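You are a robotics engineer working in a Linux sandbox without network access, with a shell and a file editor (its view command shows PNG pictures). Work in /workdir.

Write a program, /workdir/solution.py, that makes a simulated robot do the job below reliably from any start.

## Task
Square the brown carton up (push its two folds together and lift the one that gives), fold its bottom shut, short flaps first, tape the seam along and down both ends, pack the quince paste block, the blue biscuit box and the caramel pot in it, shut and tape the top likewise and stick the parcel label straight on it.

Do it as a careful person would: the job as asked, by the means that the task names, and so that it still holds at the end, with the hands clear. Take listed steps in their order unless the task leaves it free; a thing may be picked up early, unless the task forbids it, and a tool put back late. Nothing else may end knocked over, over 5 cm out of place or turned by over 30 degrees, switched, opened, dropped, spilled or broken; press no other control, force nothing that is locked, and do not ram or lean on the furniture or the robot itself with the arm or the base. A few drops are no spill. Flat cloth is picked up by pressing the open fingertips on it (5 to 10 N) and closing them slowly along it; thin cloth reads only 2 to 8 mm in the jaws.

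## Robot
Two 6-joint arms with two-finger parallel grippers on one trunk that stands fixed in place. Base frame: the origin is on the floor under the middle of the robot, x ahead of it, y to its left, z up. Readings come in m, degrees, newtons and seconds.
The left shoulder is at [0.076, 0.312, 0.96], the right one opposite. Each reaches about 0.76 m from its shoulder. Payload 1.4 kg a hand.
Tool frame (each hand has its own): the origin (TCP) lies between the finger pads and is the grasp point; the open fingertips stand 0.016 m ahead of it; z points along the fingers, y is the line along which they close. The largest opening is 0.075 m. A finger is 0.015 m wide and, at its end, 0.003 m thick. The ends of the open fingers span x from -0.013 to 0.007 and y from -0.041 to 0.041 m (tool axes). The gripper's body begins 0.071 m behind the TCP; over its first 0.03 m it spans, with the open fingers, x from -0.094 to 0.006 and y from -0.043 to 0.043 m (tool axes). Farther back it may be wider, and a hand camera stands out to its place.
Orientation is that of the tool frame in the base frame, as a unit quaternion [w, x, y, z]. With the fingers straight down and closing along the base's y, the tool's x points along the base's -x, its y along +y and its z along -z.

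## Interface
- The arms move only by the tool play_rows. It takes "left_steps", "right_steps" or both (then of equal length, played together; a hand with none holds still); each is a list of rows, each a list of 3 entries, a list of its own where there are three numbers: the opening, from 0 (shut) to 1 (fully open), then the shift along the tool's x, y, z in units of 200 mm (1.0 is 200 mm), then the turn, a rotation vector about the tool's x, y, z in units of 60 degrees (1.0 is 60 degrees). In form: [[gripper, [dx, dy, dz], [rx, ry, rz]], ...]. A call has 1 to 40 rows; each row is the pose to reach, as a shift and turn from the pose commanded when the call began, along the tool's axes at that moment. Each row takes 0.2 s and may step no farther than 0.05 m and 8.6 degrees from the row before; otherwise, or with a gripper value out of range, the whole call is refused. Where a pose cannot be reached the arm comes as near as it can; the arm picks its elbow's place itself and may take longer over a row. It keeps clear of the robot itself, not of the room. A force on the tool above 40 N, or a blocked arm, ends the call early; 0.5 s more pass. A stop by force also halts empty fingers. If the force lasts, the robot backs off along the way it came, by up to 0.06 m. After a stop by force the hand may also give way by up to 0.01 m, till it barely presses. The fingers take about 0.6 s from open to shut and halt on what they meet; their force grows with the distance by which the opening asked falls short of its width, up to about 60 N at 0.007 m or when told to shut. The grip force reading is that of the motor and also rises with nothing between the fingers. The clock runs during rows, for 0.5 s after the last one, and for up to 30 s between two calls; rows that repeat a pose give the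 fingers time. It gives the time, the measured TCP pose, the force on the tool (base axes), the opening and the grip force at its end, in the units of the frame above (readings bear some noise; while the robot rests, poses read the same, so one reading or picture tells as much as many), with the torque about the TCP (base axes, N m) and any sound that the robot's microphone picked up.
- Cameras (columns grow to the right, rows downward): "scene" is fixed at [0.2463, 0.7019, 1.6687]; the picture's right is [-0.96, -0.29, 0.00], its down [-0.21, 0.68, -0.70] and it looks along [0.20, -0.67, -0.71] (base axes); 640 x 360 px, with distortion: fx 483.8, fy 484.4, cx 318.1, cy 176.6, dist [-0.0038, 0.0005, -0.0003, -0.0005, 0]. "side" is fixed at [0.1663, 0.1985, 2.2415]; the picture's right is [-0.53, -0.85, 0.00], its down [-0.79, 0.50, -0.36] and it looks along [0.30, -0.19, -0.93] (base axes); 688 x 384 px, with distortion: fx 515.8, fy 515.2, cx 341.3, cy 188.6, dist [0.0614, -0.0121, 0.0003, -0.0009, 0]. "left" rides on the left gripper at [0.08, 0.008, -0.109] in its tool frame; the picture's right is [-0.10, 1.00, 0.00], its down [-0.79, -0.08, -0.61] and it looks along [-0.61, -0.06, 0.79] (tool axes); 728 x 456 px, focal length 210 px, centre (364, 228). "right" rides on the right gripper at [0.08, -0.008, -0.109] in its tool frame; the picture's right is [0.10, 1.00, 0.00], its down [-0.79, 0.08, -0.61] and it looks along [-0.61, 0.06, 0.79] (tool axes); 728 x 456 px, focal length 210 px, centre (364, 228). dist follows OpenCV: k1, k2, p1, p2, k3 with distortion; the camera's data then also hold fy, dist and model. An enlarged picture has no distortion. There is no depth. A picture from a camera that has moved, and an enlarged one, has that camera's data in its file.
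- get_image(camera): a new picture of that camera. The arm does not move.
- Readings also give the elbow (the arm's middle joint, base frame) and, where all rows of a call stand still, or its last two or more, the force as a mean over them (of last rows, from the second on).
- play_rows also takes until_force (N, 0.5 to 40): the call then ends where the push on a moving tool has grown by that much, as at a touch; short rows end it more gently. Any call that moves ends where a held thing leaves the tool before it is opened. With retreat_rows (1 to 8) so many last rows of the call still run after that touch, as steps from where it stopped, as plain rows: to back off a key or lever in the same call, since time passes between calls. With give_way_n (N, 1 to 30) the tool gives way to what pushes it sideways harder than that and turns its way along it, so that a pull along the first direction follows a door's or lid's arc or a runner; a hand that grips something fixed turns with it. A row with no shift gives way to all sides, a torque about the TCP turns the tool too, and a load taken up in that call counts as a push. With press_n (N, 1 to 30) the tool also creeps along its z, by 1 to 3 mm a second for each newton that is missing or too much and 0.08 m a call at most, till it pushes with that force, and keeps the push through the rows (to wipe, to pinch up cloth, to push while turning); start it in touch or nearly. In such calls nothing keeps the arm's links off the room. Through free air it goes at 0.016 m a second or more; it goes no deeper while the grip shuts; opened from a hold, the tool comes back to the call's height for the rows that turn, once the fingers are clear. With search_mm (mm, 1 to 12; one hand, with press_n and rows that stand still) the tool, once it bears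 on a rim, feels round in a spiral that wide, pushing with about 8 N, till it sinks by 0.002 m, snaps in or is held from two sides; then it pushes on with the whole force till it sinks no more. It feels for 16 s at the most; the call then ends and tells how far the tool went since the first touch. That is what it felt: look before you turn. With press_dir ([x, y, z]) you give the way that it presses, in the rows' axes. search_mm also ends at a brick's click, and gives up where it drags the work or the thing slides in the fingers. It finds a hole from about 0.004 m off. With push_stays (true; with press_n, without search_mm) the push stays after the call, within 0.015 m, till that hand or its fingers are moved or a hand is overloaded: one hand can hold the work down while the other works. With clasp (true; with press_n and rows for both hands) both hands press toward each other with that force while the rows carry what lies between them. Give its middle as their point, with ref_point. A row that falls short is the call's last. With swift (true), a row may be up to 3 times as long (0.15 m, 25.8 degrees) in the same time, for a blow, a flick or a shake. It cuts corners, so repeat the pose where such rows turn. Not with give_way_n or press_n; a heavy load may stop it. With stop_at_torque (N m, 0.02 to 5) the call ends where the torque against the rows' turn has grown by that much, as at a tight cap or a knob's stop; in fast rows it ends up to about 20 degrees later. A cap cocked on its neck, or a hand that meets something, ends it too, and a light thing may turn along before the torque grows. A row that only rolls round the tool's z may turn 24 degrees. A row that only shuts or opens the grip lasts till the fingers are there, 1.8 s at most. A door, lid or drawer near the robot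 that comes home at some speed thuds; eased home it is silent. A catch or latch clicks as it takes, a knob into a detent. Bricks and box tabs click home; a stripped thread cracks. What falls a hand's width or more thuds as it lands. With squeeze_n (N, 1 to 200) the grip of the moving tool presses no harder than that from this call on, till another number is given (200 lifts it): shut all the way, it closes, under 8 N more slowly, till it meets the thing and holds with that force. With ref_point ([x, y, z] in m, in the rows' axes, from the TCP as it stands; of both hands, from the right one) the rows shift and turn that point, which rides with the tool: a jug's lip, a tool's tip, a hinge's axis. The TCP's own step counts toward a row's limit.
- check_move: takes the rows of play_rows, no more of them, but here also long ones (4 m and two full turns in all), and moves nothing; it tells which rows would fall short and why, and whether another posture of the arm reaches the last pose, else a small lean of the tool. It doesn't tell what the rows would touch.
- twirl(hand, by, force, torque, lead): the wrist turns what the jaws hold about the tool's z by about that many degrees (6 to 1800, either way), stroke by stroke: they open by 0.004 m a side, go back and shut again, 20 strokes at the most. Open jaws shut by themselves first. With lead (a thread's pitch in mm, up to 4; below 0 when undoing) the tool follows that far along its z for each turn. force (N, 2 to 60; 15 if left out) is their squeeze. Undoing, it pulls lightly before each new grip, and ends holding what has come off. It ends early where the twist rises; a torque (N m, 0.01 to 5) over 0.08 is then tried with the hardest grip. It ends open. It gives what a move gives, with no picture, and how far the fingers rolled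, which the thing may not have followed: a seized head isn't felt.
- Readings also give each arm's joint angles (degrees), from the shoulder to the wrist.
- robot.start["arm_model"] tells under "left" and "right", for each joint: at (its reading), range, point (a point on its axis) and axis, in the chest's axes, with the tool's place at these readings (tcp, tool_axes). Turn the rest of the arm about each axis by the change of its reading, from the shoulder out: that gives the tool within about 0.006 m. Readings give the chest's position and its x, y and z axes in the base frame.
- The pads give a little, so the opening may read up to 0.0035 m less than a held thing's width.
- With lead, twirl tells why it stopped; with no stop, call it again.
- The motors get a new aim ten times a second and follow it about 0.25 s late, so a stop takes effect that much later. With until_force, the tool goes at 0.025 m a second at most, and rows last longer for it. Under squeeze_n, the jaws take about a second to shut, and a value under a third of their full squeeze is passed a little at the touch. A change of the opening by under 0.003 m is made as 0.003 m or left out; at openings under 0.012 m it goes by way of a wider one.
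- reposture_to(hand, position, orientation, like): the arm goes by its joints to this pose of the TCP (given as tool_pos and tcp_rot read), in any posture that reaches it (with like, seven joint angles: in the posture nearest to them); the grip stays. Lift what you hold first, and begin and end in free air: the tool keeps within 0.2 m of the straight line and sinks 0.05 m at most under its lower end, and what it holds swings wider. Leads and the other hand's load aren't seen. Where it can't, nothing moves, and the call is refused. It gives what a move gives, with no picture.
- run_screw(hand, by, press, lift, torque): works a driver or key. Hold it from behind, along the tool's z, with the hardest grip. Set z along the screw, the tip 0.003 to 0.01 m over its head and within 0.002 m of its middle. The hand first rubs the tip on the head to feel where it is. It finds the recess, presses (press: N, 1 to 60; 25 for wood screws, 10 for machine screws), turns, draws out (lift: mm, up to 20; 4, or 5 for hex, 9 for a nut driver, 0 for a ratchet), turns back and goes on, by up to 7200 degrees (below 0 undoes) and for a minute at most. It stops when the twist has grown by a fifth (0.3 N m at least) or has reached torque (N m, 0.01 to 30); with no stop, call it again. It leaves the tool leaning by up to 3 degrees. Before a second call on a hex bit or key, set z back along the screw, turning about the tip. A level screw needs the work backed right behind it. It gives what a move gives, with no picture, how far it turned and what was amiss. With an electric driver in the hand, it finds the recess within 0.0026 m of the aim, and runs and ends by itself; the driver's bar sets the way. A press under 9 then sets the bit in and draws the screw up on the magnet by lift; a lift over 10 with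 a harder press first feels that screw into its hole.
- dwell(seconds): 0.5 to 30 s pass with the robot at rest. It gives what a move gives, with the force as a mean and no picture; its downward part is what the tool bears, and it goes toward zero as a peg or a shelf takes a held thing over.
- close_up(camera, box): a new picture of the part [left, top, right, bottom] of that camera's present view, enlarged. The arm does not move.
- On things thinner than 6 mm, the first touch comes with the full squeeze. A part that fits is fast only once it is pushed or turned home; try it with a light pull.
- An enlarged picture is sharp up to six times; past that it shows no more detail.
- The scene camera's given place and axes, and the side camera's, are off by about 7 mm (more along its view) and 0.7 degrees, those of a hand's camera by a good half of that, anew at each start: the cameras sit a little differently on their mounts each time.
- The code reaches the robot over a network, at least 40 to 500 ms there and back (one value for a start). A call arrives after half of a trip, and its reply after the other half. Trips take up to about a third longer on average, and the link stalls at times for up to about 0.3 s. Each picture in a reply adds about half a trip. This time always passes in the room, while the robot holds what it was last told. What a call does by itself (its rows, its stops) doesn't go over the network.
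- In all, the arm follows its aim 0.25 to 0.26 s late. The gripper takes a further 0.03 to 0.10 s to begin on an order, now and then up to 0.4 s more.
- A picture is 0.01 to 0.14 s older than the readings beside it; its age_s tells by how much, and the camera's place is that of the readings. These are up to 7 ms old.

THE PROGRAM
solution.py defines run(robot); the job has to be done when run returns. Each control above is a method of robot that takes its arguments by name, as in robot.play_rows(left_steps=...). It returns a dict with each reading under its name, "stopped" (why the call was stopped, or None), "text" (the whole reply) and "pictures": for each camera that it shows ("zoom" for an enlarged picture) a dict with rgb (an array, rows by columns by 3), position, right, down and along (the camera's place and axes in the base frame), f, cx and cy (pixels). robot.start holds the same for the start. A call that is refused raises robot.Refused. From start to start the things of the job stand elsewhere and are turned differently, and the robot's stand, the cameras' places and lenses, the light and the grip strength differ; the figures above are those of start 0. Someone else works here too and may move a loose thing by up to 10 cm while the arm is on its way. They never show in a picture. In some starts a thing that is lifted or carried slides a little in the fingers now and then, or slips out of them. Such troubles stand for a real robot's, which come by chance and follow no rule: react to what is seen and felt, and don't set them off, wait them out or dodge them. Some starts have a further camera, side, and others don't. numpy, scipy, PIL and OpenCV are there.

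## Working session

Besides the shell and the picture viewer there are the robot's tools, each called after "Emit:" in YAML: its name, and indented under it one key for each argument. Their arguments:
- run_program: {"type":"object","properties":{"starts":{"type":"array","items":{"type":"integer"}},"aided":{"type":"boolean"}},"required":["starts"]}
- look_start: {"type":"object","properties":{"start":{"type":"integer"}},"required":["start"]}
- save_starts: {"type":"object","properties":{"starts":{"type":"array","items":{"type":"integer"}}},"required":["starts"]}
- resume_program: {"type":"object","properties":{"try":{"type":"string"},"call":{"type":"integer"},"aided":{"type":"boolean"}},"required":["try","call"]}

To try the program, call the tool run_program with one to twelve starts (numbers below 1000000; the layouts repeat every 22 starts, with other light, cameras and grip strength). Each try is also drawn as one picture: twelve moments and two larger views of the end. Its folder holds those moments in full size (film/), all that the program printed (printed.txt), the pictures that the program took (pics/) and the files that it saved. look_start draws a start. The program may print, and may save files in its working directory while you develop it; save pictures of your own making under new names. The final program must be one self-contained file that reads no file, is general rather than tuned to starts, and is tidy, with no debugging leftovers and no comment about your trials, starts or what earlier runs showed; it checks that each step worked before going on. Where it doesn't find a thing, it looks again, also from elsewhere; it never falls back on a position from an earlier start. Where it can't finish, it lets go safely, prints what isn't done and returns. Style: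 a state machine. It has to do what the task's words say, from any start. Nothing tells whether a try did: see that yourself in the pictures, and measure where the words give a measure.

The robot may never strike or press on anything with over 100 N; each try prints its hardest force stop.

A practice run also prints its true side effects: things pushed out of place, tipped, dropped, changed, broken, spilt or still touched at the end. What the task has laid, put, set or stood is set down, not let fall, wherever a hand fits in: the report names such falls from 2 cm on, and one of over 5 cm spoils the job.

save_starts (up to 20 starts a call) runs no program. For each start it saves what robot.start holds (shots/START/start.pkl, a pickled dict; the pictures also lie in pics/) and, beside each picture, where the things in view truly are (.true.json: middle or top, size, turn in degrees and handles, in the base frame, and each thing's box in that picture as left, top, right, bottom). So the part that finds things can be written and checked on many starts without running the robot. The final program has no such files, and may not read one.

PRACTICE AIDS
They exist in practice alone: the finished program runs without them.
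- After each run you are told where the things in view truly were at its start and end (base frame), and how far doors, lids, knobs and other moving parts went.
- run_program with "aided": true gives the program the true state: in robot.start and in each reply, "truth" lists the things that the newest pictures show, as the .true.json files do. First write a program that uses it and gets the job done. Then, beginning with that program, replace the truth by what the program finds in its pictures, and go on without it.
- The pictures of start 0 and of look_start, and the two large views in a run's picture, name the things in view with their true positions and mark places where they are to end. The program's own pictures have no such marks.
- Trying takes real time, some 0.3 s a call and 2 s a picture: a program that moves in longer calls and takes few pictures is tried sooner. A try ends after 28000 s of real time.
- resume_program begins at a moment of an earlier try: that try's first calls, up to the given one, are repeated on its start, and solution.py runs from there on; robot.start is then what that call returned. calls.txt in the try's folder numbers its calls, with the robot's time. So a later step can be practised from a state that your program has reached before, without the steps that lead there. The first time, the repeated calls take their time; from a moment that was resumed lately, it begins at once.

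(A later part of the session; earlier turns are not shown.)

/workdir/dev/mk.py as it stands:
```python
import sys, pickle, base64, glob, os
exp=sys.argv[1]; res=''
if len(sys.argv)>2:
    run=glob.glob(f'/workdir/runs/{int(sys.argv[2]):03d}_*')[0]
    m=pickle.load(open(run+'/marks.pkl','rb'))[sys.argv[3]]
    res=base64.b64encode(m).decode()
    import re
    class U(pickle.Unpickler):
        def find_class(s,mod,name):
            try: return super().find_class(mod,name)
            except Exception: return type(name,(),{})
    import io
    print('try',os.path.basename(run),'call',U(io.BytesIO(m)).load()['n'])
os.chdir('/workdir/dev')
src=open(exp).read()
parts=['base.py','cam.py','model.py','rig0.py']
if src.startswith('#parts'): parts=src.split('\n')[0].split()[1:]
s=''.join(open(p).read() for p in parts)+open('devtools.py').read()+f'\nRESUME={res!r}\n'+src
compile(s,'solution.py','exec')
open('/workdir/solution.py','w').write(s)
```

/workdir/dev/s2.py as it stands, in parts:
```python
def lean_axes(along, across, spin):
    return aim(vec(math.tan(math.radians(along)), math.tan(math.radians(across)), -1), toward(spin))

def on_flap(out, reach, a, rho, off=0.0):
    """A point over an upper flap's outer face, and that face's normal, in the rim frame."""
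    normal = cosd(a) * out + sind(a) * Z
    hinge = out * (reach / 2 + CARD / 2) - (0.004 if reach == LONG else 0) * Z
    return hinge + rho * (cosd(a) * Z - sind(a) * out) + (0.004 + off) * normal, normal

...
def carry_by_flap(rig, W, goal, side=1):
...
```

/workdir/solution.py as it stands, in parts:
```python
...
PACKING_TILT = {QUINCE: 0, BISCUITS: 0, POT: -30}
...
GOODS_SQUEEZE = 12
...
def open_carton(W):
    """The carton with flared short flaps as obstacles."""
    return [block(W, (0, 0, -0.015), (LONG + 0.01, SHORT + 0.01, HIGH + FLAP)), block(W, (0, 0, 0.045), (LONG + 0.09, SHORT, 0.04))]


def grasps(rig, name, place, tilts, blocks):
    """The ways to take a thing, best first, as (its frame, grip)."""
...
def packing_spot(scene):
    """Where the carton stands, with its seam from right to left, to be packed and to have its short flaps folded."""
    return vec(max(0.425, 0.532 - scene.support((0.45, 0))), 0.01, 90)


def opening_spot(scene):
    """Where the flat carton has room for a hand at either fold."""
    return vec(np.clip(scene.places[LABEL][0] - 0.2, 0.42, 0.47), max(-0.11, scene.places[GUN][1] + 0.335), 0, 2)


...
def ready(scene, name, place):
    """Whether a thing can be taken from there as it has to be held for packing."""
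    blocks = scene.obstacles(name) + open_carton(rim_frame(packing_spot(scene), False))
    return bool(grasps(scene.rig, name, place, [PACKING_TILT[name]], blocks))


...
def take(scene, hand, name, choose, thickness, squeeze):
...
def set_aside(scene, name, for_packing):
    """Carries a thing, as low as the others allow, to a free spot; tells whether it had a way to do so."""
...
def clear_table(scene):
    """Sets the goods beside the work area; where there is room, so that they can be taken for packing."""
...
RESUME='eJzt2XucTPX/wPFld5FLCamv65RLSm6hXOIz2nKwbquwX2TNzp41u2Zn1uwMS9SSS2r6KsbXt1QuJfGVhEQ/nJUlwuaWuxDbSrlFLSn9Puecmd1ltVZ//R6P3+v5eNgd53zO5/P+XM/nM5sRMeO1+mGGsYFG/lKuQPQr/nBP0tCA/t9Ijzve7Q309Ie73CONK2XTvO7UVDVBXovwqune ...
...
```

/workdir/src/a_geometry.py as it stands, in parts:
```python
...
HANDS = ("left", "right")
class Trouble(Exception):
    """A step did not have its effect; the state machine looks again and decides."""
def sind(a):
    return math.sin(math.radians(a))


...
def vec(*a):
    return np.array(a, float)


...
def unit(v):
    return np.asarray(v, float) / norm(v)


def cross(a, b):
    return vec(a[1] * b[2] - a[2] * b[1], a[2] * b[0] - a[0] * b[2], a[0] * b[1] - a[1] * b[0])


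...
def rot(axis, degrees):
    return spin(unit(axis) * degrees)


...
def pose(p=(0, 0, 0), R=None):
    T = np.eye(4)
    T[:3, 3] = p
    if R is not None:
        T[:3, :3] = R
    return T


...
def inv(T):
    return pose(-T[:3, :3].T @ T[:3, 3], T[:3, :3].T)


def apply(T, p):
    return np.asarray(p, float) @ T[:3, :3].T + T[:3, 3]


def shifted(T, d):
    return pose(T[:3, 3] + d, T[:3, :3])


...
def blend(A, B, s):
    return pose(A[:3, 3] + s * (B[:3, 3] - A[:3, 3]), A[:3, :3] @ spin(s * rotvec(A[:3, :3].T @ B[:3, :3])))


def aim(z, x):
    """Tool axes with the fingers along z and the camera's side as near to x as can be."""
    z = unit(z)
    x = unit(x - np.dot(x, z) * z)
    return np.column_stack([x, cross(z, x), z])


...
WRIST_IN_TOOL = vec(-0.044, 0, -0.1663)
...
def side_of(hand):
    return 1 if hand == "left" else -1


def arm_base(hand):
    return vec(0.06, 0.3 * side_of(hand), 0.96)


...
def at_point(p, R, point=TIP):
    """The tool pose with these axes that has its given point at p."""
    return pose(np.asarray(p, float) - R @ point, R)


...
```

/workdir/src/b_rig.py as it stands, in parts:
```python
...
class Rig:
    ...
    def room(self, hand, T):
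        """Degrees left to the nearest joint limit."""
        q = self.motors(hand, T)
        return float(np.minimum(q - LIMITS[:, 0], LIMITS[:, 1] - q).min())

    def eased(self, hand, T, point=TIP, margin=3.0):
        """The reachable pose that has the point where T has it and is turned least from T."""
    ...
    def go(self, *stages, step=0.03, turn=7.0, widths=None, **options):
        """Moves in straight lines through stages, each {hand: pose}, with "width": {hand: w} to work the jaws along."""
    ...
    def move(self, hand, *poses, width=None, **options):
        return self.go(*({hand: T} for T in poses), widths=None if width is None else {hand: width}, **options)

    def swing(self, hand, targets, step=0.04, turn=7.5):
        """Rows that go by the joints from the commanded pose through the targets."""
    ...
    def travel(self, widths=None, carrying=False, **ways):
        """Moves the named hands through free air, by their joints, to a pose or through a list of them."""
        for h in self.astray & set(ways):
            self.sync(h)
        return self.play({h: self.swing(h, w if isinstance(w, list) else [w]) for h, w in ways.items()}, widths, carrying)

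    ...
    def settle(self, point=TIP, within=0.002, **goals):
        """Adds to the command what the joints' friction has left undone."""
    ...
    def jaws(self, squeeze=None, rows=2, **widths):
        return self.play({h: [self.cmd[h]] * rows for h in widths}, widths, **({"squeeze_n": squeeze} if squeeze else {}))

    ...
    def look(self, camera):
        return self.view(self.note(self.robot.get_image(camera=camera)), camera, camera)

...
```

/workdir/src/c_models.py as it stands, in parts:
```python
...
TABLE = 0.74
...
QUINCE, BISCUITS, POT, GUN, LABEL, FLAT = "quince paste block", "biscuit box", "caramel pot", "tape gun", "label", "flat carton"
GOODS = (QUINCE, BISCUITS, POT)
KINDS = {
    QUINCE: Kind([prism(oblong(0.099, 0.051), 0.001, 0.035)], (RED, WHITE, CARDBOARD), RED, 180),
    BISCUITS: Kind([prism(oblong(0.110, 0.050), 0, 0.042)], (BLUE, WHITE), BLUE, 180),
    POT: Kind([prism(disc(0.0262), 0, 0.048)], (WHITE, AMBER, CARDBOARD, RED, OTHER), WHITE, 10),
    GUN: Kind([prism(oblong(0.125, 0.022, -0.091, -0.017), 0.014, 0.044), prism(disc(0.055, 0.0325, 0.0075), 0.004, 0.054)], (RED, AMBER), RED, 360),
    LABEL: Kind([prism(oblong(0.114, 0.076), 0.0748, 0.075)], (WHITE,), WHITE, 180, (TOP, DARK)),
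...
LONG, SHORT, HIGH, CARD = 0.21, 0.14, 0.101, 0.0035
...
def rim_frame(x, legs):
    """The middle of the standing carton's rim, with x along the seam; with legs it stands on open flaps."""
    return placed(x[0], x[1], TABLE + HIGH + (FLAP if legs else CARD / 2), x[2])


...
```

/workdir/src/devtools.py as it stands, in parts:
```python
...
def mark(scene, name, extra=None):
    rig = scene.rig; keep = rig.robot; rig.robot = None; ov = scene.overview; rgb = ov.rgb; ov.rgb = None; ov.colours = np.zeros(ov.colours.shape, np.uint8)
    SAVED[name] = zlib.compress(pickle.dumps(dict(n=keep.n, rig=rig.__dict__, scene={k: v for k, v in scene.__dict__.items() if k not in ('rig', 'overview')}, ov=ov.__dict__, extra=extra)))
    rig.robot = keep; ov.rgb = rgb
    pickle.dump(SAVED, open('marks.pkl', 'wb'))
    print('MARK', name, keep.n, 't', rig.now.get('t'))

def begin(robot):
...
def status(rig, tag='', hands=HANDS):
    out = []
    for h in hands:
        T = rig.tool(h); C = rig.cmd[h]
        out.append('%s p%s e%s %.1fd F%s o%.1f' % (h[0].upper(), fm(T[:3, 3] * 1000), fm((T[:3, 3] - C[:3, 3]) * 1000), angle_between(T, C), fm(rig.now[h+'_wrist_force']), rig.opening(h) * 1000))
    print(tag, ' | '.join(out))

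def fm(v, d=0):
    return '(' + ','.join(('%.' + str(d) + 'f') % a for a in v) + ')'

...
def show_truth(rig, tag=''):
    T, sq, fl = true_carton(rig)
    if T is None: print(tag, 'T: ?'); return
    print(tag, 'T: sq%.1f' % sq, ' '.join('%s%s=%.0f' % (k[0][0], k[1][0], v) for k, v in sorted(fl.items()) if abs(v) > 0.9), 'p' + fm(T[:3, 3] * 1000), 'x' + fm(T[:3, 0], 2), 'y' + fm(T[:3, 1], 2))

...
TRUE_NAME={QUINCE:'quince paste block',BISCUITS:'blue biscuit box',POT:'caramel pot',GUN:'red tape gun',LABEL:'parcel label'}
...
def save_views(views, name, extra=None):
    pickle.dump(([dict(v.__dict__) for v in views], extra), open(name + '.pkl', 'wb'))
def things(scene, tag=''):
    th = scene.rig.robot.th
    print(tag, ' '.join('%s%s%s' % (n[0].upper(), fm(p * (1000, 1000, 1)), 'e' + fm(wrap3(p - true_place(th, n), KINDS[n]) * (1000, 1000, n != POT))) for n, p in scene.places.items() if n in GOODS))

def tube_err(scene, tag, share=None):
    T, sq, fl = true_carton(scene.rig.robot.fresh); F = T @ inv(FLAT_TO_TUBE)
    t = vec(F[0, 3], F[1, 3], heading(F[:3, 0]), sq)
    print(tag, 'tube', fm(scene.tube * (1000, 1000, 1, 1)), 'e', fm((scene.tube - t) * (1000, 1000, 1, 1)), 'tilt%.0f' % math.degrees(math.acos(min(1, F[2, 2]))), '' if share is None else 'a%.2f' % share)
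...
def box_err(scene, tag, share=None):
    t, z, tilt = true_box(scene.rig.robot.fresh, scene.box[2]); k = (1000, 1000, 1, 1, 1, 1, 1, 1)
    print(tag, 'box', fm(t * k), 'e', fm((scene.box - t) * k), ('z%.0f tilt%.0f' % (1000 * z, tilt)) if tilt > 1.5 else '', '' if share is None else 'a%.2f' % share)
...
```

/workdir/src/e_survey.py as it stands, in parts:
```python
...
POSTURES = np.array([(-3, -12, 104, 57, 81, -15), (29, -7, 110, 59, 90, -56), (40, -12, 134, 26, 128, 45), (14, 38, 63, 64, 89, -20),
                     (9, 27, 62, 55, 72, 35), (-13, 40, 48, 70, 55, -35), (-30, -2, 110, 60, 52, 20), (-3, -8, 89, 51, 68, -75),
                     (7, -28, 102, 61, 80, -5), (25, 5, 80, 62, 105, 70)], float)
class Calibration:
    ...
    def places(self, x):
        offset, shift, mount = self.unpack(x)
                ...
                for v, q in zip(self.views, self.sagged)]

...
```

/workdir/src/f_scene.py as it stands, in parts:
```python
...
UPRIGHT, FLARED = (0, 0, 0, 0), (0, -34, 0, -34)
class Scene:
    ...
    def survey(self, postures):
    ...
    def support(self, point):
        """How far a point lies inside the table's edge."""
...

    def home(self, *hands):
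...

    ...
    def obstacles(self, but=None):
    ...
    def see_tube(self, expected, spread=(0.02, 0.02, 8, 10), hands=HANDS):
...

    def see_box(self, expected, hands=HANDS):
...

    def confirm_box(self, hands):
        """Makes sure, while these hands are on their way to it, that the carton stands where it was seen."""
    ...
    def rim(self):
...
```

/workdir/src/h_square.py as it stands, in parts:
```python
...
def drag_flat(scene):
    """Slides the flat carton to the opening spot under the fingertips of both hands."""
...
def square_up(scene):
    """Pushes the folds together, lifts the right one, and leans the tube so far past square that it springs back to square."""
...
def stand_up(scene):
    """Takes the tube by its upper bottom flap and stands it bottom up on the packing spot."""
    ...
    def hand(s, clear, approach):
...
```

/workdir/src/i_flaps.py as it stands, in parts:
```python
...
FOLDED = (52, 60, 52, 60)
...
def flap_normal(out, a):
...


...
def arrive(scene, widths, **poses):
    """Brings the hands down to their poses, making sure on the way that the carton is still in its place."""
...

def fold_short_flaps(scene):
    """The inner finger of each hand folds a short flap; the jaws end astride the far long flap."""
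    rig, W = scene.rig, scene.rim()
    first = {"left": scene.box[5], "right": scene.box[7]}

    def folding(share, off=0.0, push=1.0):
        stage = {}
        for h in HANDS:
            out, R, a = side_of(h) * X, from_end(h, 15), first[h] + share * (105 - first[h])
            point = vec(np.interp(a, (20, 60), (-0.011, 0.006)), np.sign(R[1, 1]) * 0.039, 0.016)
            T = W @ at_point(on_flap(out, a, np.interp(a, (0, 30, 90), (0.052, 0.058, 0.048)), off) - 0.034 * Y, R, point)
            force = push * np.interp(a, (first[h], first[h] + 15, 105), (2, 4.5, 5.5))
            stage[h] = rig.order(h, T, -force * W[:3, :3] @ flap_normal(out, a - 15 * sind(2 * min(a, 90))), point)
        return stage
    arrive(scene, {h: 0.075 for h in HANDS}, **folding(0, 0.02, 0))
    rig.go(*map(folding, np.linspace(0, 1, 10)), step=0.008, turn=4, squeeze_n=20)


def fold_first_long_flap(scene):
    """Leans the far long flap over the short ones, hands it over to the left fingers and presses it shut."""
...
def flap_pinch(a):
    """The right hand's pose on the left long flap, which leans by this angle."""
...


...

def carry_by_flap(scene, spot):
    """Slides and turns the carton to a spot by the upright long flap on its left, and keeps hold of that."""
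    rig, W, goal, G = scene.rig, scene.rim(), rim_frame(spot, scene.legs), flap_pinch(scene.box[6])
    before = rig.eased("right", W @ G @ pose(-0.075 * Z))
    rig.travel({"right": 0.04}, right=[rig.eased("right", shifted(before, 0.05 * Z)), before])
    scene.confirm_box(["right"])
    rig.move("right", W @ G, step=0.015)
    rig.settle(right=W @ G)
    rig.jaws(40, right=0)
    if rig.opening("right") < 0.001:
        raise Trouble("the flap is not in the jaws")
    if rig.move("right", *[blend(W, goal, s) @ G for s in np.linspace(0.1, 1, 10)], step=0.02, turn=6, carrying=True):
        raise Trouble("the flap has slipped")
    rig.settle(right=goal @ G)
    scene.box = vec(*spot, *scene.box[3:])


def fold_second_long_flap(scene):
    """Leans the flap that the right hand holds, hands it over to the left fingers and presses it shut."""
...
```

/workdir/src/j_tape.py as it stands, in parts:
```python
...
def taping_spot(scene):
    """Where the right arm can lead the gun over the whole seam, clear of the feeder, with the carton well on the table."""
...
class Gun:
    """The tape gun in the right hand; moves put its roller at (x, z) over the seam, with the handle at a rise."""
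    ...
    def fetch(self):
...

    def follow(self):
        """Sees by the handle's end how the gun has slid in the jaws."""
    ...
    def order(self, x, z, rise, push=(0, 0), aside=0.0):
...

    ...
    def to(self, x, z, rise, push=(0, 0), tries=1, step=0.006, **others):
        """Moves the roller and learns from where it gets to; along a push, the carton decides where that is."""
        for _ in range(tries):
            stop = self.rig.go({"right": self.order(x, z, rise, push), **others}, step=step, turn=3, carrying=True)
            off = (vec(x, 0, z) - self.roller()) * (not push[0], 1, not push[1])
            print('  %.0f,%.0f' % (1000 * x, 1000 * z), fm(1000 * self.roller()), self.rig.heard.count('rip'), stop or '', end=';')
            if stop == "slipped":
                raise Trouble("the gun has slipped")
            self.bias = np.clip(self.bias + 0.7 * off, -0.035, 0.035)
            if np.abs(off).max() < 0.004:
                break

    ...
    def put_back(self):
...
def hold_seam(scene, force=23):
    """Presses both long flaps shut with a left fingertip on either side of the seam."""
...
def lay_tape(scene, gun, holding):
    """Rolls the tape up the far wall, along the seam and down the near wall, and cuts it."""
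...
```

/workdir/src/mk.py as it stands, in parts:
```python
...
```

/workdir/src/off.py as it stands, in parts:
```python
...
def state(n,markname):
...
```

```bash
cd /workdir; grep -n -A6 "def on_flap\|def lean_axes" dev/s2.py | head -24
cat > src/k_pack.py <<'E'


# ================================================================ turning the carton over and packing it

PACKING = {POT: (-0.066, 0.0), BISCUITS: (0.032, 0.0), QUINCE: (0.032, 0.042)}   # in this order: place along the seam, height above the floor


def sideways(hand, tip, inward, camera, tilt):
    """The pose whose fingers point inward and down by the tilt, as far as the wrist can swing."""
    T = at_point(tip, aim(inward, camera))
    for _ in range(3):
        ahead = unit((apply(T, WRIST_IN_TOOL) - arm_base(hand)) * (1, 1, 0))
        share = max(inward @ ahead, 0.12)
        z = math.sqrt(1 - share ** 2) * side_of(hand) * cross(ahead, Z) + share * ahead - max(math.tan(math.radians(tilt)), 0.3 * share) * Z
        T = at_point(tip, aim(z, camera), vec(-0.003, 0, 0.016))
    return T


def turn_over(scene):
    """Clasps the carton by its long walls, rolls it over in the air and sets it on its taped bottom."""
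    rig, depth, width = scene.rig, 0.066, 0.045
    x = packing_spot(scene)[0] + 0.01
    first, high, last = scene.rim() @ pose(-depth * Z), pose((0.43, 0, TABLE + 0.185)), pose((x, -0.07, TABLE + depth + CARD))

    def clasp(F, roll, tilt, push=6.0, gap=0.0):
        stage = {}
        for h in HANDS:
            out = side_of(h) * F[:3, 1]
            T = sideways(h, F[:3, 3] + (SHORT / 2 + CARD + gap) * out, -out, F[:3, :3] @ rot(Y, roll) @ X, tilt)
            stage[h] = rig.order(h, shifted(T, abs(T[:3, 1] @ out) * width / 2 * out), push * (0.08 * Z - out))
        return stage
    arrive(scene, {h: width for h in HANDS}, **clasp(first, 0, 7, 0, 0.022))
    rig.go(clasp(first, 0, 7, 0), clasp(first, 0, 7), step=0.008)
    rig.look('scene'); show_truth(rig, 'clasp'); status(rig)
    stop = rig.go(*[clasp(shifted(blend(first, high, s), 0.015 * sind(180 * s) * Z), 0, 7 - 7 * s) for s in np.linspace(0.1, 1, 10)], step=0.015)
    rig.look('scene'); show_truth(rig, 'high'); status(rig, stop)
    stop = rig.go(*[clasp(high, roll, 0) for roll in range(10, 181, 10)], turn=6)
    rig.look('scene'); show_truth(rig, 'rolled'); status(rig, stop)
    stop = rig.go(*[clasp(blend(high, shifted(last, 0.02 * Z), s), 180, 20 * s) for s in np.linspace(0.2, 1, 5)], step=0.015)
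    rig.go(clasp(shifted(last, -0.003 * Z), 180, 20), step=0.006)
    rig.look('scene'); show_truth(rig, 'down'); status(rig, stop)
    rig.go(clasp(last, 180, 20, 0), clasp(last, 180, 20, 0, 0.025), step=0.008)
    rig.go(clasp(shifted(last, 0.17 * Z), 180, 30, 0, 0.04))
    scene.box, scene.legs = vec(x, -0.07, 0, scene.box[3], *UPRIGHT), False


def flare_short_flaps(scene):
    """Bends both short flaps outward, to make room for the hand."""
    rig, W = scene.rig, scene.rim()

    def flaring(a, off=0.0, force=0.0, up=0.0):
        stage = {}
        for h in HANDS:
            s = side_of(h)
            T = at_point(on_flap(s * X, -a, 0.052, -0.009 - off) + up * Z, lean_axes(-s * np.interp(a, (0, 78), (12, 20)), -20, 90 + 16 * s))
            stage[h] = rig.order(h, W @ T, force * W[:3, :3] @ flap_normal(s * X, -a + 12 * sind(2 * a)))
        return stage
    arrive(scene, {h: 0 for h in HANDS}, **flaring(0, 0.02))
    rig.go(*[flaring(a, 0, np.interp(a, (0, 15, 80), (2, 4, 5))) for a in np.linspace(0, 78, 7)], step=0.008)
    rig.go(flaring(63), flaring(35), flaring(30, up=0.07), step=0.012)


def pack(scene, name):
    """Takes a thing from the table and sets it down in the carton."""
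    rig, (along, level) = scene.rig, PACKING[name]
    blocks = scene.obstacles(name) + open_carton(scene.rim())
    S, G = take(scene, "left", name, lambda place: next(iter(grasps(rig, name, place, [PACKING_TILT[name]], blocks)), None),
                KINDS[name].size[1], GOODS_SQUEEZE)

    def above(height):
        """The hand's pose with the thing so high over its place; higher up it keeps nearer to the middle."""
        x = along * np.interp(height + level, (0.02, 0.12), (1, 0.55))
        return rig.eased("left", scene.rim() @ pose((x, 0, 2 * CARD - HIGH + level + height)) @ G)
    over = above(0.19 - level)
    if (rig.move("left", *[rig.eased("left", shifted(S @ G, up * Z)) for up in (0.05, 0.2)], carrying=True)
            or rig.travel(carrying=True, left=over)):
        raise Trouble(f"the {name} has slipped")
    rig.settle(left=over)
    scene.confirm_box(["left"])
    if rig.move("left", above(0.125 - level), above(0.075 - level), above(0.018), step=0.015, carrying=True):
        raise Trouble(f"the {name} has slipped")
    rig.settle(left=above(0.018))
    rig.move("left", shifted(rig.cmd["left"], -0.021 * Z), step=0.008)
    status(rig, 'down', ['left'])
    rig.jaws(left=0.072)
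    rig.move("left", above(0.05), above(0.125 - level), over, step=0.02)
    del scene.places[name]
E
cat > src/x5.py <<'E'
def look_box(scene,tag,*exp):
    scene.home(); box_err(scene,tag,scene.see_box(vec(*exp))); mark(scene,tag)
def shut(scene,k):
    fold_short_flaps(scene); fold_first_long_flap(scene); look_box(scene,'first'+k,*scene.box[:4],52,60,0,60)
    spot=taping_spot(scene); carry_by_flap(scene,spot)
    fold_second_long_flap(scene); look_box(scene,'long'+k,*scene.box[:4],*FOLDED)
def tape(scene,k):
    rig=scene.rig
    gun=Gun(scene); gun.fetch()
    rig.travel(carrying=True,right=gun.order(0.12,0.03,50,aside=-0.15)); gun.follow()
    holding=hold_seam(scene)
    box_err(scene,'held',scene.see_box(vec(*scene.box[:4],90,90,90,90),['left'])); gun.W=scene.rim()
    lay_tape(scene,gun,holding); print()
    gun.put_back(); look_box(scene,'taped'+k,*scene.box[:4],90,90,90,90)
def goods(scene):
    W=scene.rim()
    for n in GOODS:
        t=scene.rig.robot.th.get(TRUE_NAME[n])
        if t: print('  ',n[0],fm(1000*apply(inv(W),t['centre'])),'yaw%.0f tilt%.0f'%(t['yaw'],t['tilt']),end='')
    print()
def s_survey(scene):
    scene.survey(POSTURES); print('edge %.0f'%(1000*(0.45-scene.support((0.45,-0.1))))); clear_table(scene); scene.home(); things(scene); mark(scene,'clear')
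def s_drag(scene):
    scene.see_tube(scene.tube,(0.03,0.03,10,1e-3))
    drag_flat(scene); scene.home(); tube_err(scene,'dragged',scene.see_tube(opening_spot(scene),(0.03,0.03,10,1e-3))); mark(scene,'dragged')
def s_square(scene):
    square_up(scene); scene.home(); tube_err(scene,'square',scene.see_tube(vec(*scene.tube[:3],90))); mark(scene,'square')
def s_stand(scene):
    stand_up(scene); look_box(scene,'stands',*packing_spot(scene),90,*UPRIGHT)
def s_shutB(scene): shut(scene,'B')
def s_tapeB(scene): tape(scene,'B')
def s_flip(scene):
    turn_over(scene); look_box(scene,'turned',*scene.box)
def s_flare(scene):
    rig=scene.rig
    carry_by_flap(scene,packing_spot(scene)); rig.jaws(right=0.03); rig.move('right',rig.eased('right',rig.cmd['right']@pose(-0.075*Z)))
    look_box(scene,'placed',*scene.box)
    flare_short_flaps(scene); look_box(scene,'flared',*scene.box[:4],*FLARED)
def s_pack(scene):
    scene.home()
    for n in PACKING:
        if not ready(scene,n,scene.places[n]): print('restage',n,set_aside(scene,n,True))
        pack(scene,n); save_views([scene.rig.look('left')],'in_'+n[0]); goods(scene)
    look_box(scene,'packed',*scene.box)
def s_shutT(scene): shut(scene,'T')
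def s_tapeT(scene): tape(scene,'T')
STEPS=[s_survey,s_drag,s_square,s_stand,s_shutB,s_tapeB,s_flip,s_flare,s_pack,s_shutT,s_tapeT]
FIRST,LAST=s_flip,s_tapeT
def run(robot):
    scene,rig,_=begin(robot)
    try:
        for s in STEPS[STEPS.index(FIRST) if RESUME else 0:STEPS.index(LAST)+1]: s(scene)
    except Trouble as e: print('TROUBLE',e)
E
cd src; sed -i "s/print('  %.0f,%.0f' % (1000 \* x, 1000 \* z), fm(1000 \* self.roller()), self.rig.heard.count('rip'), stop or '', end=';')/print(' %.0f,%.0f' % (1000 * x, 1000 * z) + fm(1000 * self.roller()) + str(self.rig.heard.count('rip')) + (stop or ''), end='')/" j_tape.py; python3 mk.py x5.py 64:13 tapedB
```

```text
2:def lean_axes(along, across, spin):
3-    return aim(vec(math.tan(math.radians(along)), math.tan(math.radians(across)), -1), toward(spin))
4-
5:def on_flap(out, reach, a, rho, off=0.0):
6-    """A point over an upper flap's outer face, and that face's normal, in the rim frame."""
7-    normal = cosd(a) * out + sind(a) * Z
8-    hinge = out * (reach / 2 + CARD / 2) - (0.004 if reach == LONG else 0) * Z
9-    return hinge + rho * (cosd(a) * Z - sind(a) * out) + (0.004 + off) * normal, normal
10-
11-def end_axes(h, lean):
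try 064_start13 call 206
```

Emit:
resume_program:
  try: "064_start13"
  call: 206
  aided: true

```text
start 13: the program ran to its end; ended at 430 s after 31 calls; force stops 0; side effects: none; picture: runs/065_start13/film.png
truly, at the start (base frame, m): brown carton middle [0.475, -0.08, 0.742], turned -90.0 degrees; quince paste block middle [0.361, 0.182, 0.758], turned -178.0 degrees; brown carton inside top [0.43, -0.08, 0.813], turned -90.0 degrees; blue biscuit box middle [0.61, 0.275, 0.761], turned -114.0 degrees; caramel pot middle [0.45, 0.358, 0.764], turned 125.0 degrees; parcel label middle [0.665, 0.11, 0.815], turned -90.0 degrees; brown carton front bottom flap middle [0.389, -0.08, 0.742], turned to 0.0 degrees (shut 90.0, open 0.0); brown carton left bottom flap middle [0.393, -0.045, 0.748], turned to 0.0 degrees (shut 90.0, open 0.0); brown carton back bottom flap middle [0.389, -0.22, 0.751], turned to 0.0 degrees (shut 90.0, open 0.0); brown carton right bottom flap middle [0.393, -0.255, 0.744], turned to -0.0 degrees (shut 90.0, open 0.0); brown carton left wall middle [0.475, -0.045, 0.748], turned to 2.0 degrees (shut 90.0, open 0.0); brown carton back wall middle [0.475, -0.22, 0.751], turned to 178.0 degrees (shut 90.0, open 0.0); brown carton right wall middle [0.475, -0.255, 0.744], turned to 2.0 degrees (shut 90.0, open 0.0); brown carton left top flap middle [0.557, -0.045, 0.748], turned to 0.0 degrees (shut 90.0, open 0.0); brown carton front top flap middle [0.561, -0.08, 0.742], turned to 0.0 degrees (shut 90.0, open 0.0); brown carton back top flap middle [0.561, -0.22, 0.751], turned to 0.0 degrees (shut 90.0, open 0.0)
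truly, at the end (base frame, m): brown carton middle [0.489, 0.002, 0.792], turned -12.0 degrees; quince paste block middle [0.538, 0.365, 0.758], turned -90.0 degrees; brown carton inside top [0.475, -0.068, 0.748], turned -12.0 degrees; blue biscuit box middle [0.61, 0.275, 0.761], turned -114.0 degrees; caramel pot middle [0.45, 0.358, 0.764], turned 125.0 degrees; parcel label middle [0.665, 0.11, 0.815], turned -90.0 degrees; brown carton left top flap middle [0.371, -0.047, 0.875], turned to 1.1 degrees (shut 90.0, open 0.0); brown carton left wall middle [0.37, -0.047, 0.792], turned to 90.0 degrees (shut 90.0, open 0.0); brown carton front top flap middle [0.489, 0.002, 0.879], turned to 0.6 degrees (shut 90.0, open 0.0); brown carton left bottom flap middle [0.405, -0.054, 0.746], turned to 89.9 degrees (shut 90.0, open 0.0); brown carton back top flap middle [0.461, -0.136, 0.879], turned to 4.4 degrees (shut 90.0, open 0.0); brown carton front bottom flap middle [0.482, -0.033, 0.742], turned to 90.2 degrees (shut 90.0, open 0.0); brown carton back wall middle [0.46, -0.139, 0.792], turned to 90.0 degrees (shut 90.0, open 0.0); brown carton back bottom flap middle [0.467, -0.104, 0.742], turned to 90.2 degrees (shut 90.0, open 0.0); brown carton right top flap middle [0.579, -0.09, 0.875], turned to -0.0 degrees (shut 90.0, open 0.0); brown carton right bottom flap middle [0.544, -0.083, 0.746], turned to 89.9 degrees (shut 90.0, open 0.0)
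truly, parts that move: brown carton front bottom flap turns from 90 (shut) to 0 (open) degrees: 0 at the start, 0 to 90.4 on the way, 90.2 at the end; brown carton left bottom flap turns from 90 (shut) to 0 (open) degrees: 0 at the start, 0 to 90 on the way, 89.9 at the end; brown carton back bottom flap turns from 90 (shut) to 0 (open) degrees: 0 at the start, 0 to 90.4 on the way, 90.2 at the end; brown carton right bottom flap turns from 90 (shut) to 0 (open) degrees: -0 at the start, -0 to 90 on the way, 89.9 at the end; brown carton left wall turns from 90 (shut) to 0 (open) degrees: 2 at the start, 2 to 90 on the way, 90 at the end; brown carton back wall turns from 90 (shut) to 0 (open) degrees: 178 at the start, 90 to 178 on the way, 90 at the end; brown carton right wall turns from 90 (shut) to 0 (open) degrees: 2 at the start, 2 to 90 on the way, 90 at the end; brown carton left top flap turns from 90 (shut) to 0 (open) degrees: 0 at the start, 0 to 1.1 on the way, 1.1 at the end
   confirm (-4,1,-0) 0.49
clasp T: sq90.0 bb=90 bt=4 fb=90 lb=90 lt=1 rb=90 p(426,-220,862) x(0.01,0.01,-1.00) y(0.93,-0.38,0.00)
 L p(468,-135,851) e(23,18,-5) 4.1d F(2,5,1) o45.3 | R p(398,-301,848) e(5,-12,-5) 4.3d F(-1,-5,-1) o44.6
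high T: sq90.0 bb=90 bt=4 fb=90 lb=90 lt=1 rb=90 p(420,-5,940) x(0.03,0.01,-1.00) y(1.00,-0.03,0.03)
None L p(432,89,926) e(9,11,-5) 3.1d F(1,5,2) o45.3 | R p(431,-92,925) e(8,-14,-5) 3.8d F(-0,-3,-1) o44.6
rolled T: sq90.0 bb=90 bt=4 fb=90 lb=90 lt=1 rb=90 p(425,-4,905) x(-0.01,-0.02,1.00) y(-1.00,0.01,-0.01)
None L p(424,89,927) e(-1,12,1) 0.5d F(-4,7,1) o45.3 | R p(425,-90,927) e(0,-12,1) 0.5d F(0,-8,0) o44.6
down T: sq90.0 bb=90 bt=4 fb=90 lb=90 lt=1 rb=90 p(433,-72,792) x(0.00,0.00,1.00) y(-1.00,0.04,0.00)
None L p(433,27,828) e(6,15,8) 1.3d F(-1,10,3) o45.3 | R p(430,-164,829) e(7,-11,9) 2.1d F(-1,-8,3) o44.6
turned box (433,-72,-2,90,4,-0,1,1) e (6,0,-0,0,-3,0,0,0)  a0.96
MARK turned 229 t 418.3
   confirm (-0,0,-1) 0.96
TROUBLE the flap is not in the jaws
```

```bash
cd /workdir/src; python3 - <<'E'
s=open('i_flaps.py').read()
s=s.replace('''def carry_by_flap(scene, spot):
    """Slides and turns the carton to a spot by the upright long flap on its left, and keeps hold of that."""
    rig, W, goal, G = scene.rig, scene.rim(), rim_frame(spot, scene.legs), flap_pinch(scene.box[6])
''','''def carry_by_flap(scene, spot, G):
    """Slides and turns the carton to a spot with the grip G on the upright long flap on its left, and keeps hold of that."""
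    rig, W, goal = scene.rig, scene.rim(), rim_frame(spot, scene.legs)
''')
open('i_flaps.py','w').write(s)
s=open('k_pack.py').read()
s=s.replace('''def flare_short_flaps''','''def shift_open_carton(scene, spot):
    """Slides the open carton to a spot by the middle of a long flap."""
    rig = scene.rig
    carry_by_flap(scene, spot, pose((0.01, 0.072, 0.052), lean_axes(30, 0, 180)))
    rig.jaws(right=0.03)
    rig.move("right", rig.eased("right", rig.cmd["right"] @ pose(-0.075 * Z)))


def flare_short_flaps''')
import re
s='\n'.join(l for l in s.split('\n') if "rig.look('scene')" not in l)
open('k_pack.py','w').write(s)
s=open('x5.py').read()
s=s.replace("carry_by_flap(scene,spot)","carry_by_flap(scene,spot,flap_pinch(scene.box[6]))")
s=s.replace("carry_by_flap(scene,packing_spot(scene)); rig.jaws(right=0.03); rig.move('right',rig.eased('right',rig.cmd['right']@pose(-0.075*Z)))","shift_open_carton(scene,packing_spot(scene))")
s=s.replace("FIRST,LAST=s_flip","FIRST,LAST=s_flare")
open('x5.py','w').write(s)
E
cat > /tmp/t.py <<'E'
exec(open('/workdir/src/off.py').read())
for r,m in (('65:13','turned'),('56:9','stands')):
    scene,rig=state(r,m)
    G=pose((0.01, 0.072, 0.052), lean_axes(30, 0, 180)); sp=packing_spot(scene)
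    A=rim_frame((sp[0]+.01,-.07,0),False); B=rim_frame(sp,False)
    print([round(rig.room('right',blend(A,B,s)@G)) for s in np.linspace(0,1,6)], rig.room('right',A@G@pose(-.075*Z)), rig.room('right',B@G@pose(-.075*Z)))
E
python3 /tmp/t.py; python3 mk.py x5.py 65:13 turned
```

```text
[47, 54, 59, 60, 58, 51] 35.06867227766554 37.28241265750592
[39, 49, 55, 56, 53, 45] 33.005228204548324 32.057068226560375
try 065_start13 call 229
```

Emit:
resume_program:
  try: "065_start13"
  call: 229
  aided: true

```text
start 13: the program ran to its end; ended at 604 s after 125 calls; force stops 0; side effects: gal carton left top is still touched; gal carton right top is still touched; picture: runs/066_start13/film.png
truly, at the start (base frame, m): brown carton middle [0.475, -0.08, 0.742], turned -90.0 degrees; quince paste block middle [0.361, 0.182, 0.758], turned -178.0 degrees; brown carton inside top [0.43, -0.08, 0.813], turned -90.0 degrees; blue biscuit box middle [0.61, 0.275, 0.761], turned -114.0 degrees; caramel pot middle [0.45, 0.358, 0.764], turned 125.0 degrees; parcel label middle [0.665, 0.11, 0.815], turned -90.0 degrees; brown carton front bottom flap middle [0.389, -0.08, 0.742], turned to 0.0 degrees (shut 90.0, open 0.0); brown carton left bottom flap middle [0.393, -0.045, 0.748], turned to 0.0 degrees (shut 90.0, open 0.0); brown carton back bottom flap middle [0.389, -0.22, 0.751], turned to 0.0 degrees (shut 90.0, open 0.0); brown carton right bottom flap middle [0.393, -0.255, 0.744], turned to -0.0 degrees (shut 90.0, open 0.0); brown carton left wall middle [0.475, -0.045, 0.748], turned to 2.0 degrees (shut 90.0, open 0.0); brown carton back wall middle [0.475, -0.22, 0.751], turned to 178.0 degrees (shut 90.0, open 0.0); brown carton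 right wall middle [0.475, -0.255, 0.744], turned to 2.0 degrees (shut 90.0, open 0.0); brown carton left top flap middle [0.557, -0.045, 0.748], turned to 0.0 degrees (shut 90.0, open 0.0); brown carton front top flap middle [0.561, -0.08, 0.742], turned to 0.0 degrees (shut 90.0, open 0.0); brown carton back top flap middle [0.561, -0.22, 0.751], turned to 0.0 degrees (shut 90.0, open 0.0)
truly, at the end (base frame, m): brown carton middle [0.355, 0.002, 0.792], turned 90.0 degrees; quince paste block middle [0.427, 0.02, 0.806], turned 90.0 degrees; brown carton inside top [0.426, 0.002, 0.748], turned 90.0 degrees; blue biscuit box middle [0.429, 0.03, 0.768], turned 89.0 degrees; caramel pot middle [0.43, -0.063, 0.771], turned 64.0 degrees; parcel label middle [0.665, 0.11, 0.815], turned -90.0 degrees; brown carton left top flap middle [0.427, -0.104, 0.875], turned to 2.6 degrees (shut 90.0, open 0.0); brown carton right top flap middle [0.426, 0.107, 0.875], turned to 2.7 degrees (shut 90.0, open 0.0); brown carton left wall middle [0.427, -0.105, 0.792], turned to 90.0 degrees (shut 90.0, open 0.0); brown carton right wall middle [0.427, 0.108, 0.792], turned to 90.0 degrees (shut 90.0, open 0.0); brown carton back top flap middle [0.496, 0.001, 0.879], turned to 4.4 degrees (shut 90.0, open 0.0); brown carton left bottom flap middle [0.427, -0.07, 0.745], turned to 89.8 degrees (shut 90.0, open 0.0); brown carton back wall middle [0.498, 0.001, 0.792], turned to 90.0 degrees (shut 90.0, open 0.0); brown carton right bottom flap middle [0.426, 0.073, 0.745], turned to 89.8 degrees (shut 90.0, open 0.0); brown carton back bottom flap middle [0.463, 0.001, 0.742], turned to 90.2 degrees (shut 90.0, open 0.0); brown carton front bottom flap middle [0.39, 0.002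, 0.742], turned to 90.2 degrees (shut 90.0, open 0.0)
truly, parts that move: brown carton front bottom flap turns from 90 (shut) to 0 (open) degrees: 0 at the start, 0 to 90.3 on the way, 90.2 at the end; brown carton left bottom flap turns from 90 (shut) to 0 (open) degrees: 0 at the start, 0 to 90 on the way, 89.8 at the end; brown carton back bottom flap turns from 90 (shut) to 0 (open) degrees: 0 at the start, 0 to 90.3 on the way, 90.2 at the end; brown carton right bottom flap turns from 90 (shut) to 0 (open) degrees: -0 at the start, -0 to 90 on the way, 89.8 at the end; brown carton left wall turns from 90 (shut) to 0 (open) degrees: 2 at the start, 2 to 90 on the way, 90 at the end; brown carton back wall turns from 90 (shut) to 0 (open) degrees: 178 at the start, 90 to 178 on the way, 90 at the end; brown carton right wall turns from 90 (shut) to 0 (open) degrees: 2 at the start, 2 to 90 on the way, 90 at the end; brown carton left top flap turns from 90 (shut) to 0 (open) degrees: 0 at the start, -73.2 to 2.6 on the way, 2.6 at the end
   confirm (-1,-0,-0) 0.88
placed box (417,7,89,90,4,0,-1,1) e (6,-2,0,-1,0,-2,0,-3)  a0.93
MARK placed 244 t 440.2
   confirm (-0,3,0) 0.94
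flared box (413,4,91,90,4,-33,-1,-36) e (6,1,-0,-1,0,-0,0,-1)  a0.96
MARK flared 256 t 457.2
   confirm (-1,-0,0) 0.94
down L p(421,-55,788) e(-3,2,-0) 0.8d F(4,-2,-1) o53.1
   q (358,-124,-85) yaw-90 tilt0   b (267,-195,-82) yaw-114 tilt0   c (-66,1,-72) yaw66 tilt0
restage biscuit box True
   confirm (-1,-2,0) 0.93
down L p(420,35,781) e(-1,-3,-0) 0.3d F(-1,1,-0) o48.5
   q (358,-124,-85) yaw-90 tilt0   b (27,3,-75) yaw90 tilt3   c (-66,1,-72) yaw66 tilt0
   confirm (-1,-2,0) 0.95
down L p(420,32,819) e(-2,-1,-3) 0.4d F(1,-0,-1) o51.8
   q (18,4,-37) yaw90 tilt3   b (27,3,-75) yaw90 tilt3   c (-66,1,-72) yaw66 tilt0
packed box (413,4,91,90,4,-33,-1,-36) e (6,1,-0,-1,1,-1,-0,-1)  a0.95
MARK packed 343 t 584.0
   confirm (-0,6,0) 0.77
TROUBLE the long flap is not in the jaws
```

```bash
cd /workdir; ls runs/066_start13/film runs/066_start13/pics | tr '\n' ' ' | tail -c 900; tail -14 runs/066_start13/calls.txt | cut -c1-150
```

```text
83_zoom.json 283_zoom.png 284_left.json 284_left.png 285_right.json 285_right.png 287_zoom.json 287_zoom.png 288_left.json 288_left.png 289_right.json 289_right.png 296_zoom.json 296_zoom.png 297_left.json 297_left.png 298_right.json 298_right.png 301_left.json 301_left.png 306_left.json 306_left.png 312_zoom.json 312_zoom.png 313_left.json 313_left.png 321_left.json 321_left.png 323_left.json 323_left.png 326_left.json 326_left.png 338_left.json 338_left.png 340_left.json 340_left.png 343_left.json 343_left.png 350_zoom.json 350_zoom.png 351_left.json 351_left.png 359_left.json 359_left.png 361_left.json 361_left.png 366_left.json 366_left.png 377_zoom.json 377_zoom.png 378_left.json 378_left.png 385_left.json 385_left.png 387_zoom.json 387_zoom.png 388_left.json 388_left.png 389_right.json 389_right.png 391_zoom.json 391_zoom.png 392_left.json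 392_left.png 393_right.json 393_right.png 341 584.2 s close_up
342 584.5 s get_image
343 584.8 s get_image
344 588.2 s play_rows
345 588.4 s close_up
346 588.6 s get_image
347 588.9 s get_image
348 590.8 s play_rows
349 591.6 s play_rows
350 592.5 s play_rows
351 599.2 s play_rows
352 602.2 s play_rows
353 603.3 s play_rows
354 604.3 s play_rows
```

View /workdir/runs/066_start13/film.png

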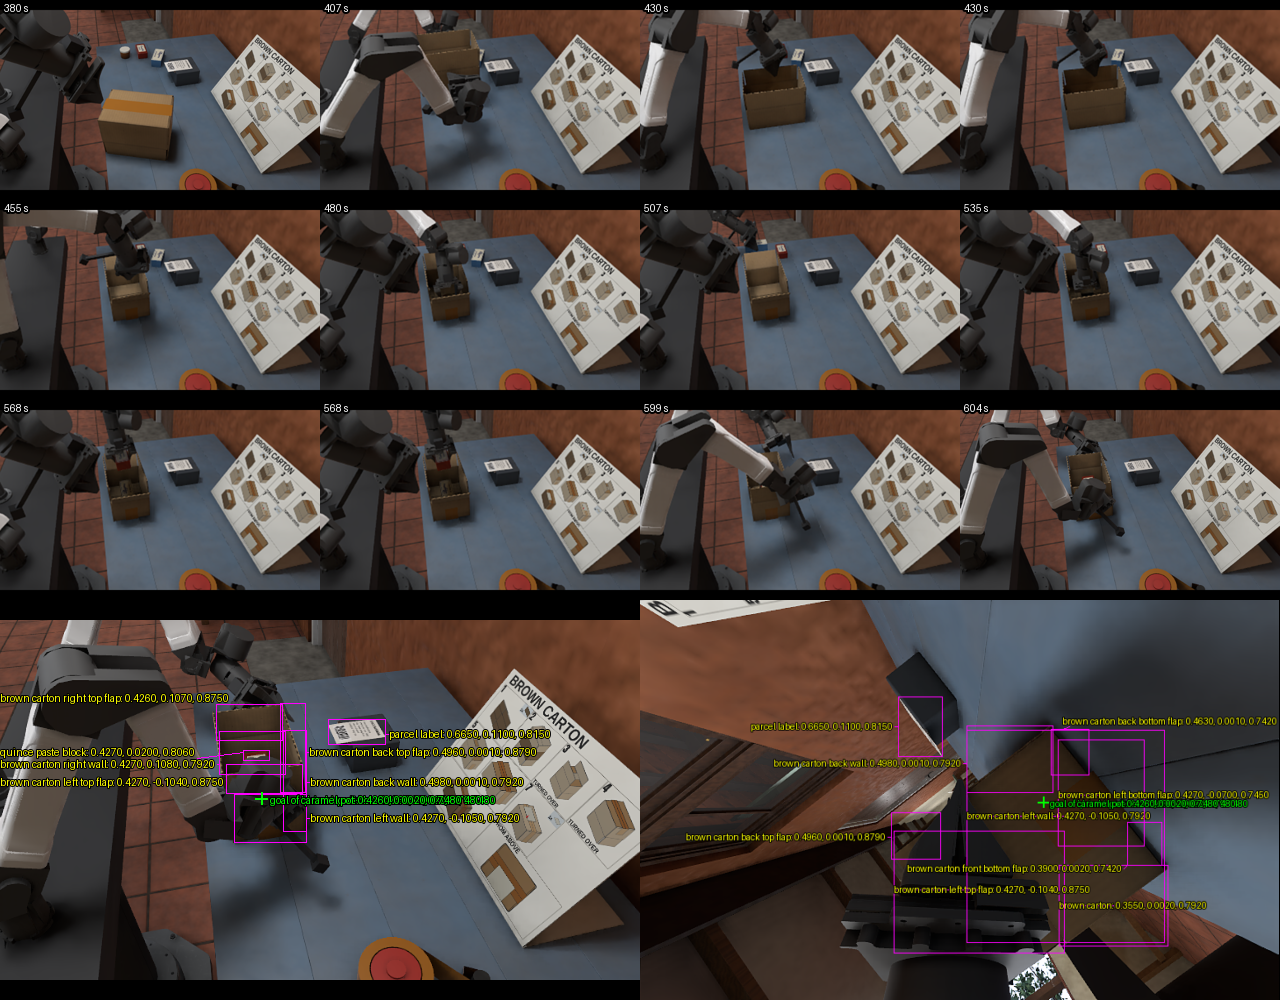

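```bash
cd /workdir/src; python3 - <<'E'
s=open('k_pack.py').read()
a=s.index('def flare_short_flaps'); b=s.index('def pack(')
s=s[:a]+s[b:]
open('k_pack.py','w').write(s)
s=open('i_flaps.py').read()
s=s.replace('''def fold_short_flaps(scene):''','''def bend_outward(scene, flaps, most, forces):
    """Each hand pushes a flap outward, against the other's push; flaps gives for each its side, its angle and the hand's axes."""
    rig, W = scene.rig, scene.rim()

    def bending(share, off=0.0, force=0.0, up=0.0):
        stage = {}
        for h, (out, first, R) in flaps.items():
            a = first - share * (first + most)
            T = at_point(on_flap(out, a, 0.054, -0.009 - off) + up * Z, R)
            stage[h] = rig.order(h, W @ T, force * W[:3, :3] @ flap_normal(out, a - 12 * sind(2 * a)))
        return stage
    arrive(scene, {h: 0 for h in HANDS}, **bending(0, 0.02))
    rig.go(*[bending(s, 0, np.interp(s, (0, 0.2, 1), forces)) for s in np.linspace(0, 1, 7)], step=0.008)
    rig.look('scene'); show_truth(rig, 'bent')
    rig.go(bending(0.8), bending(0.45), bending(0.35, 0.005, up=0.07), step=0.012)


def spread_long_flaps(scene):
    """A long flap that leans inward would bar the short ones' way."""
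    bend_outward(scene, {"left": (-Y, scene.box[4], lean_axes(-42, 0, 0)), "right": (Y, scene.box[6], lean_axes(42, 0, 180))}, 25, (2, 3, 4))


def flare_short_flaps(scene):
    """Makes room for the hand that packs."""
    bend_outward(scene, {h: (side_of(h) * X, scene.box[6 - side_of(h)], lean_axes(-17 * side_of(h), -20, 90 + 16 * side_of(h))) for h in HANDS},
                 78, (2, 4, 5))


def fold_short_flaps(scene):''')
open('i_flaps.py','w').write(s)
s=open('x5.py').read()
s=s.replace('''def s_flare(scene):
    rig=scene.rig''','''def s_place(scene):''').replace("    flare_short_flaps(scene); look_box","def s_flare(scene):\n    spread_long_flaps(scene); flare_short_flaps(scene); look_box").replace("s_flip,s_flare,","s_flip,s_place,s_flare,")
open('x5.py','w').write(s)
E
python3 mk.py x5.py 66:13 placed
```

```text
try 066_start13 call 244
```

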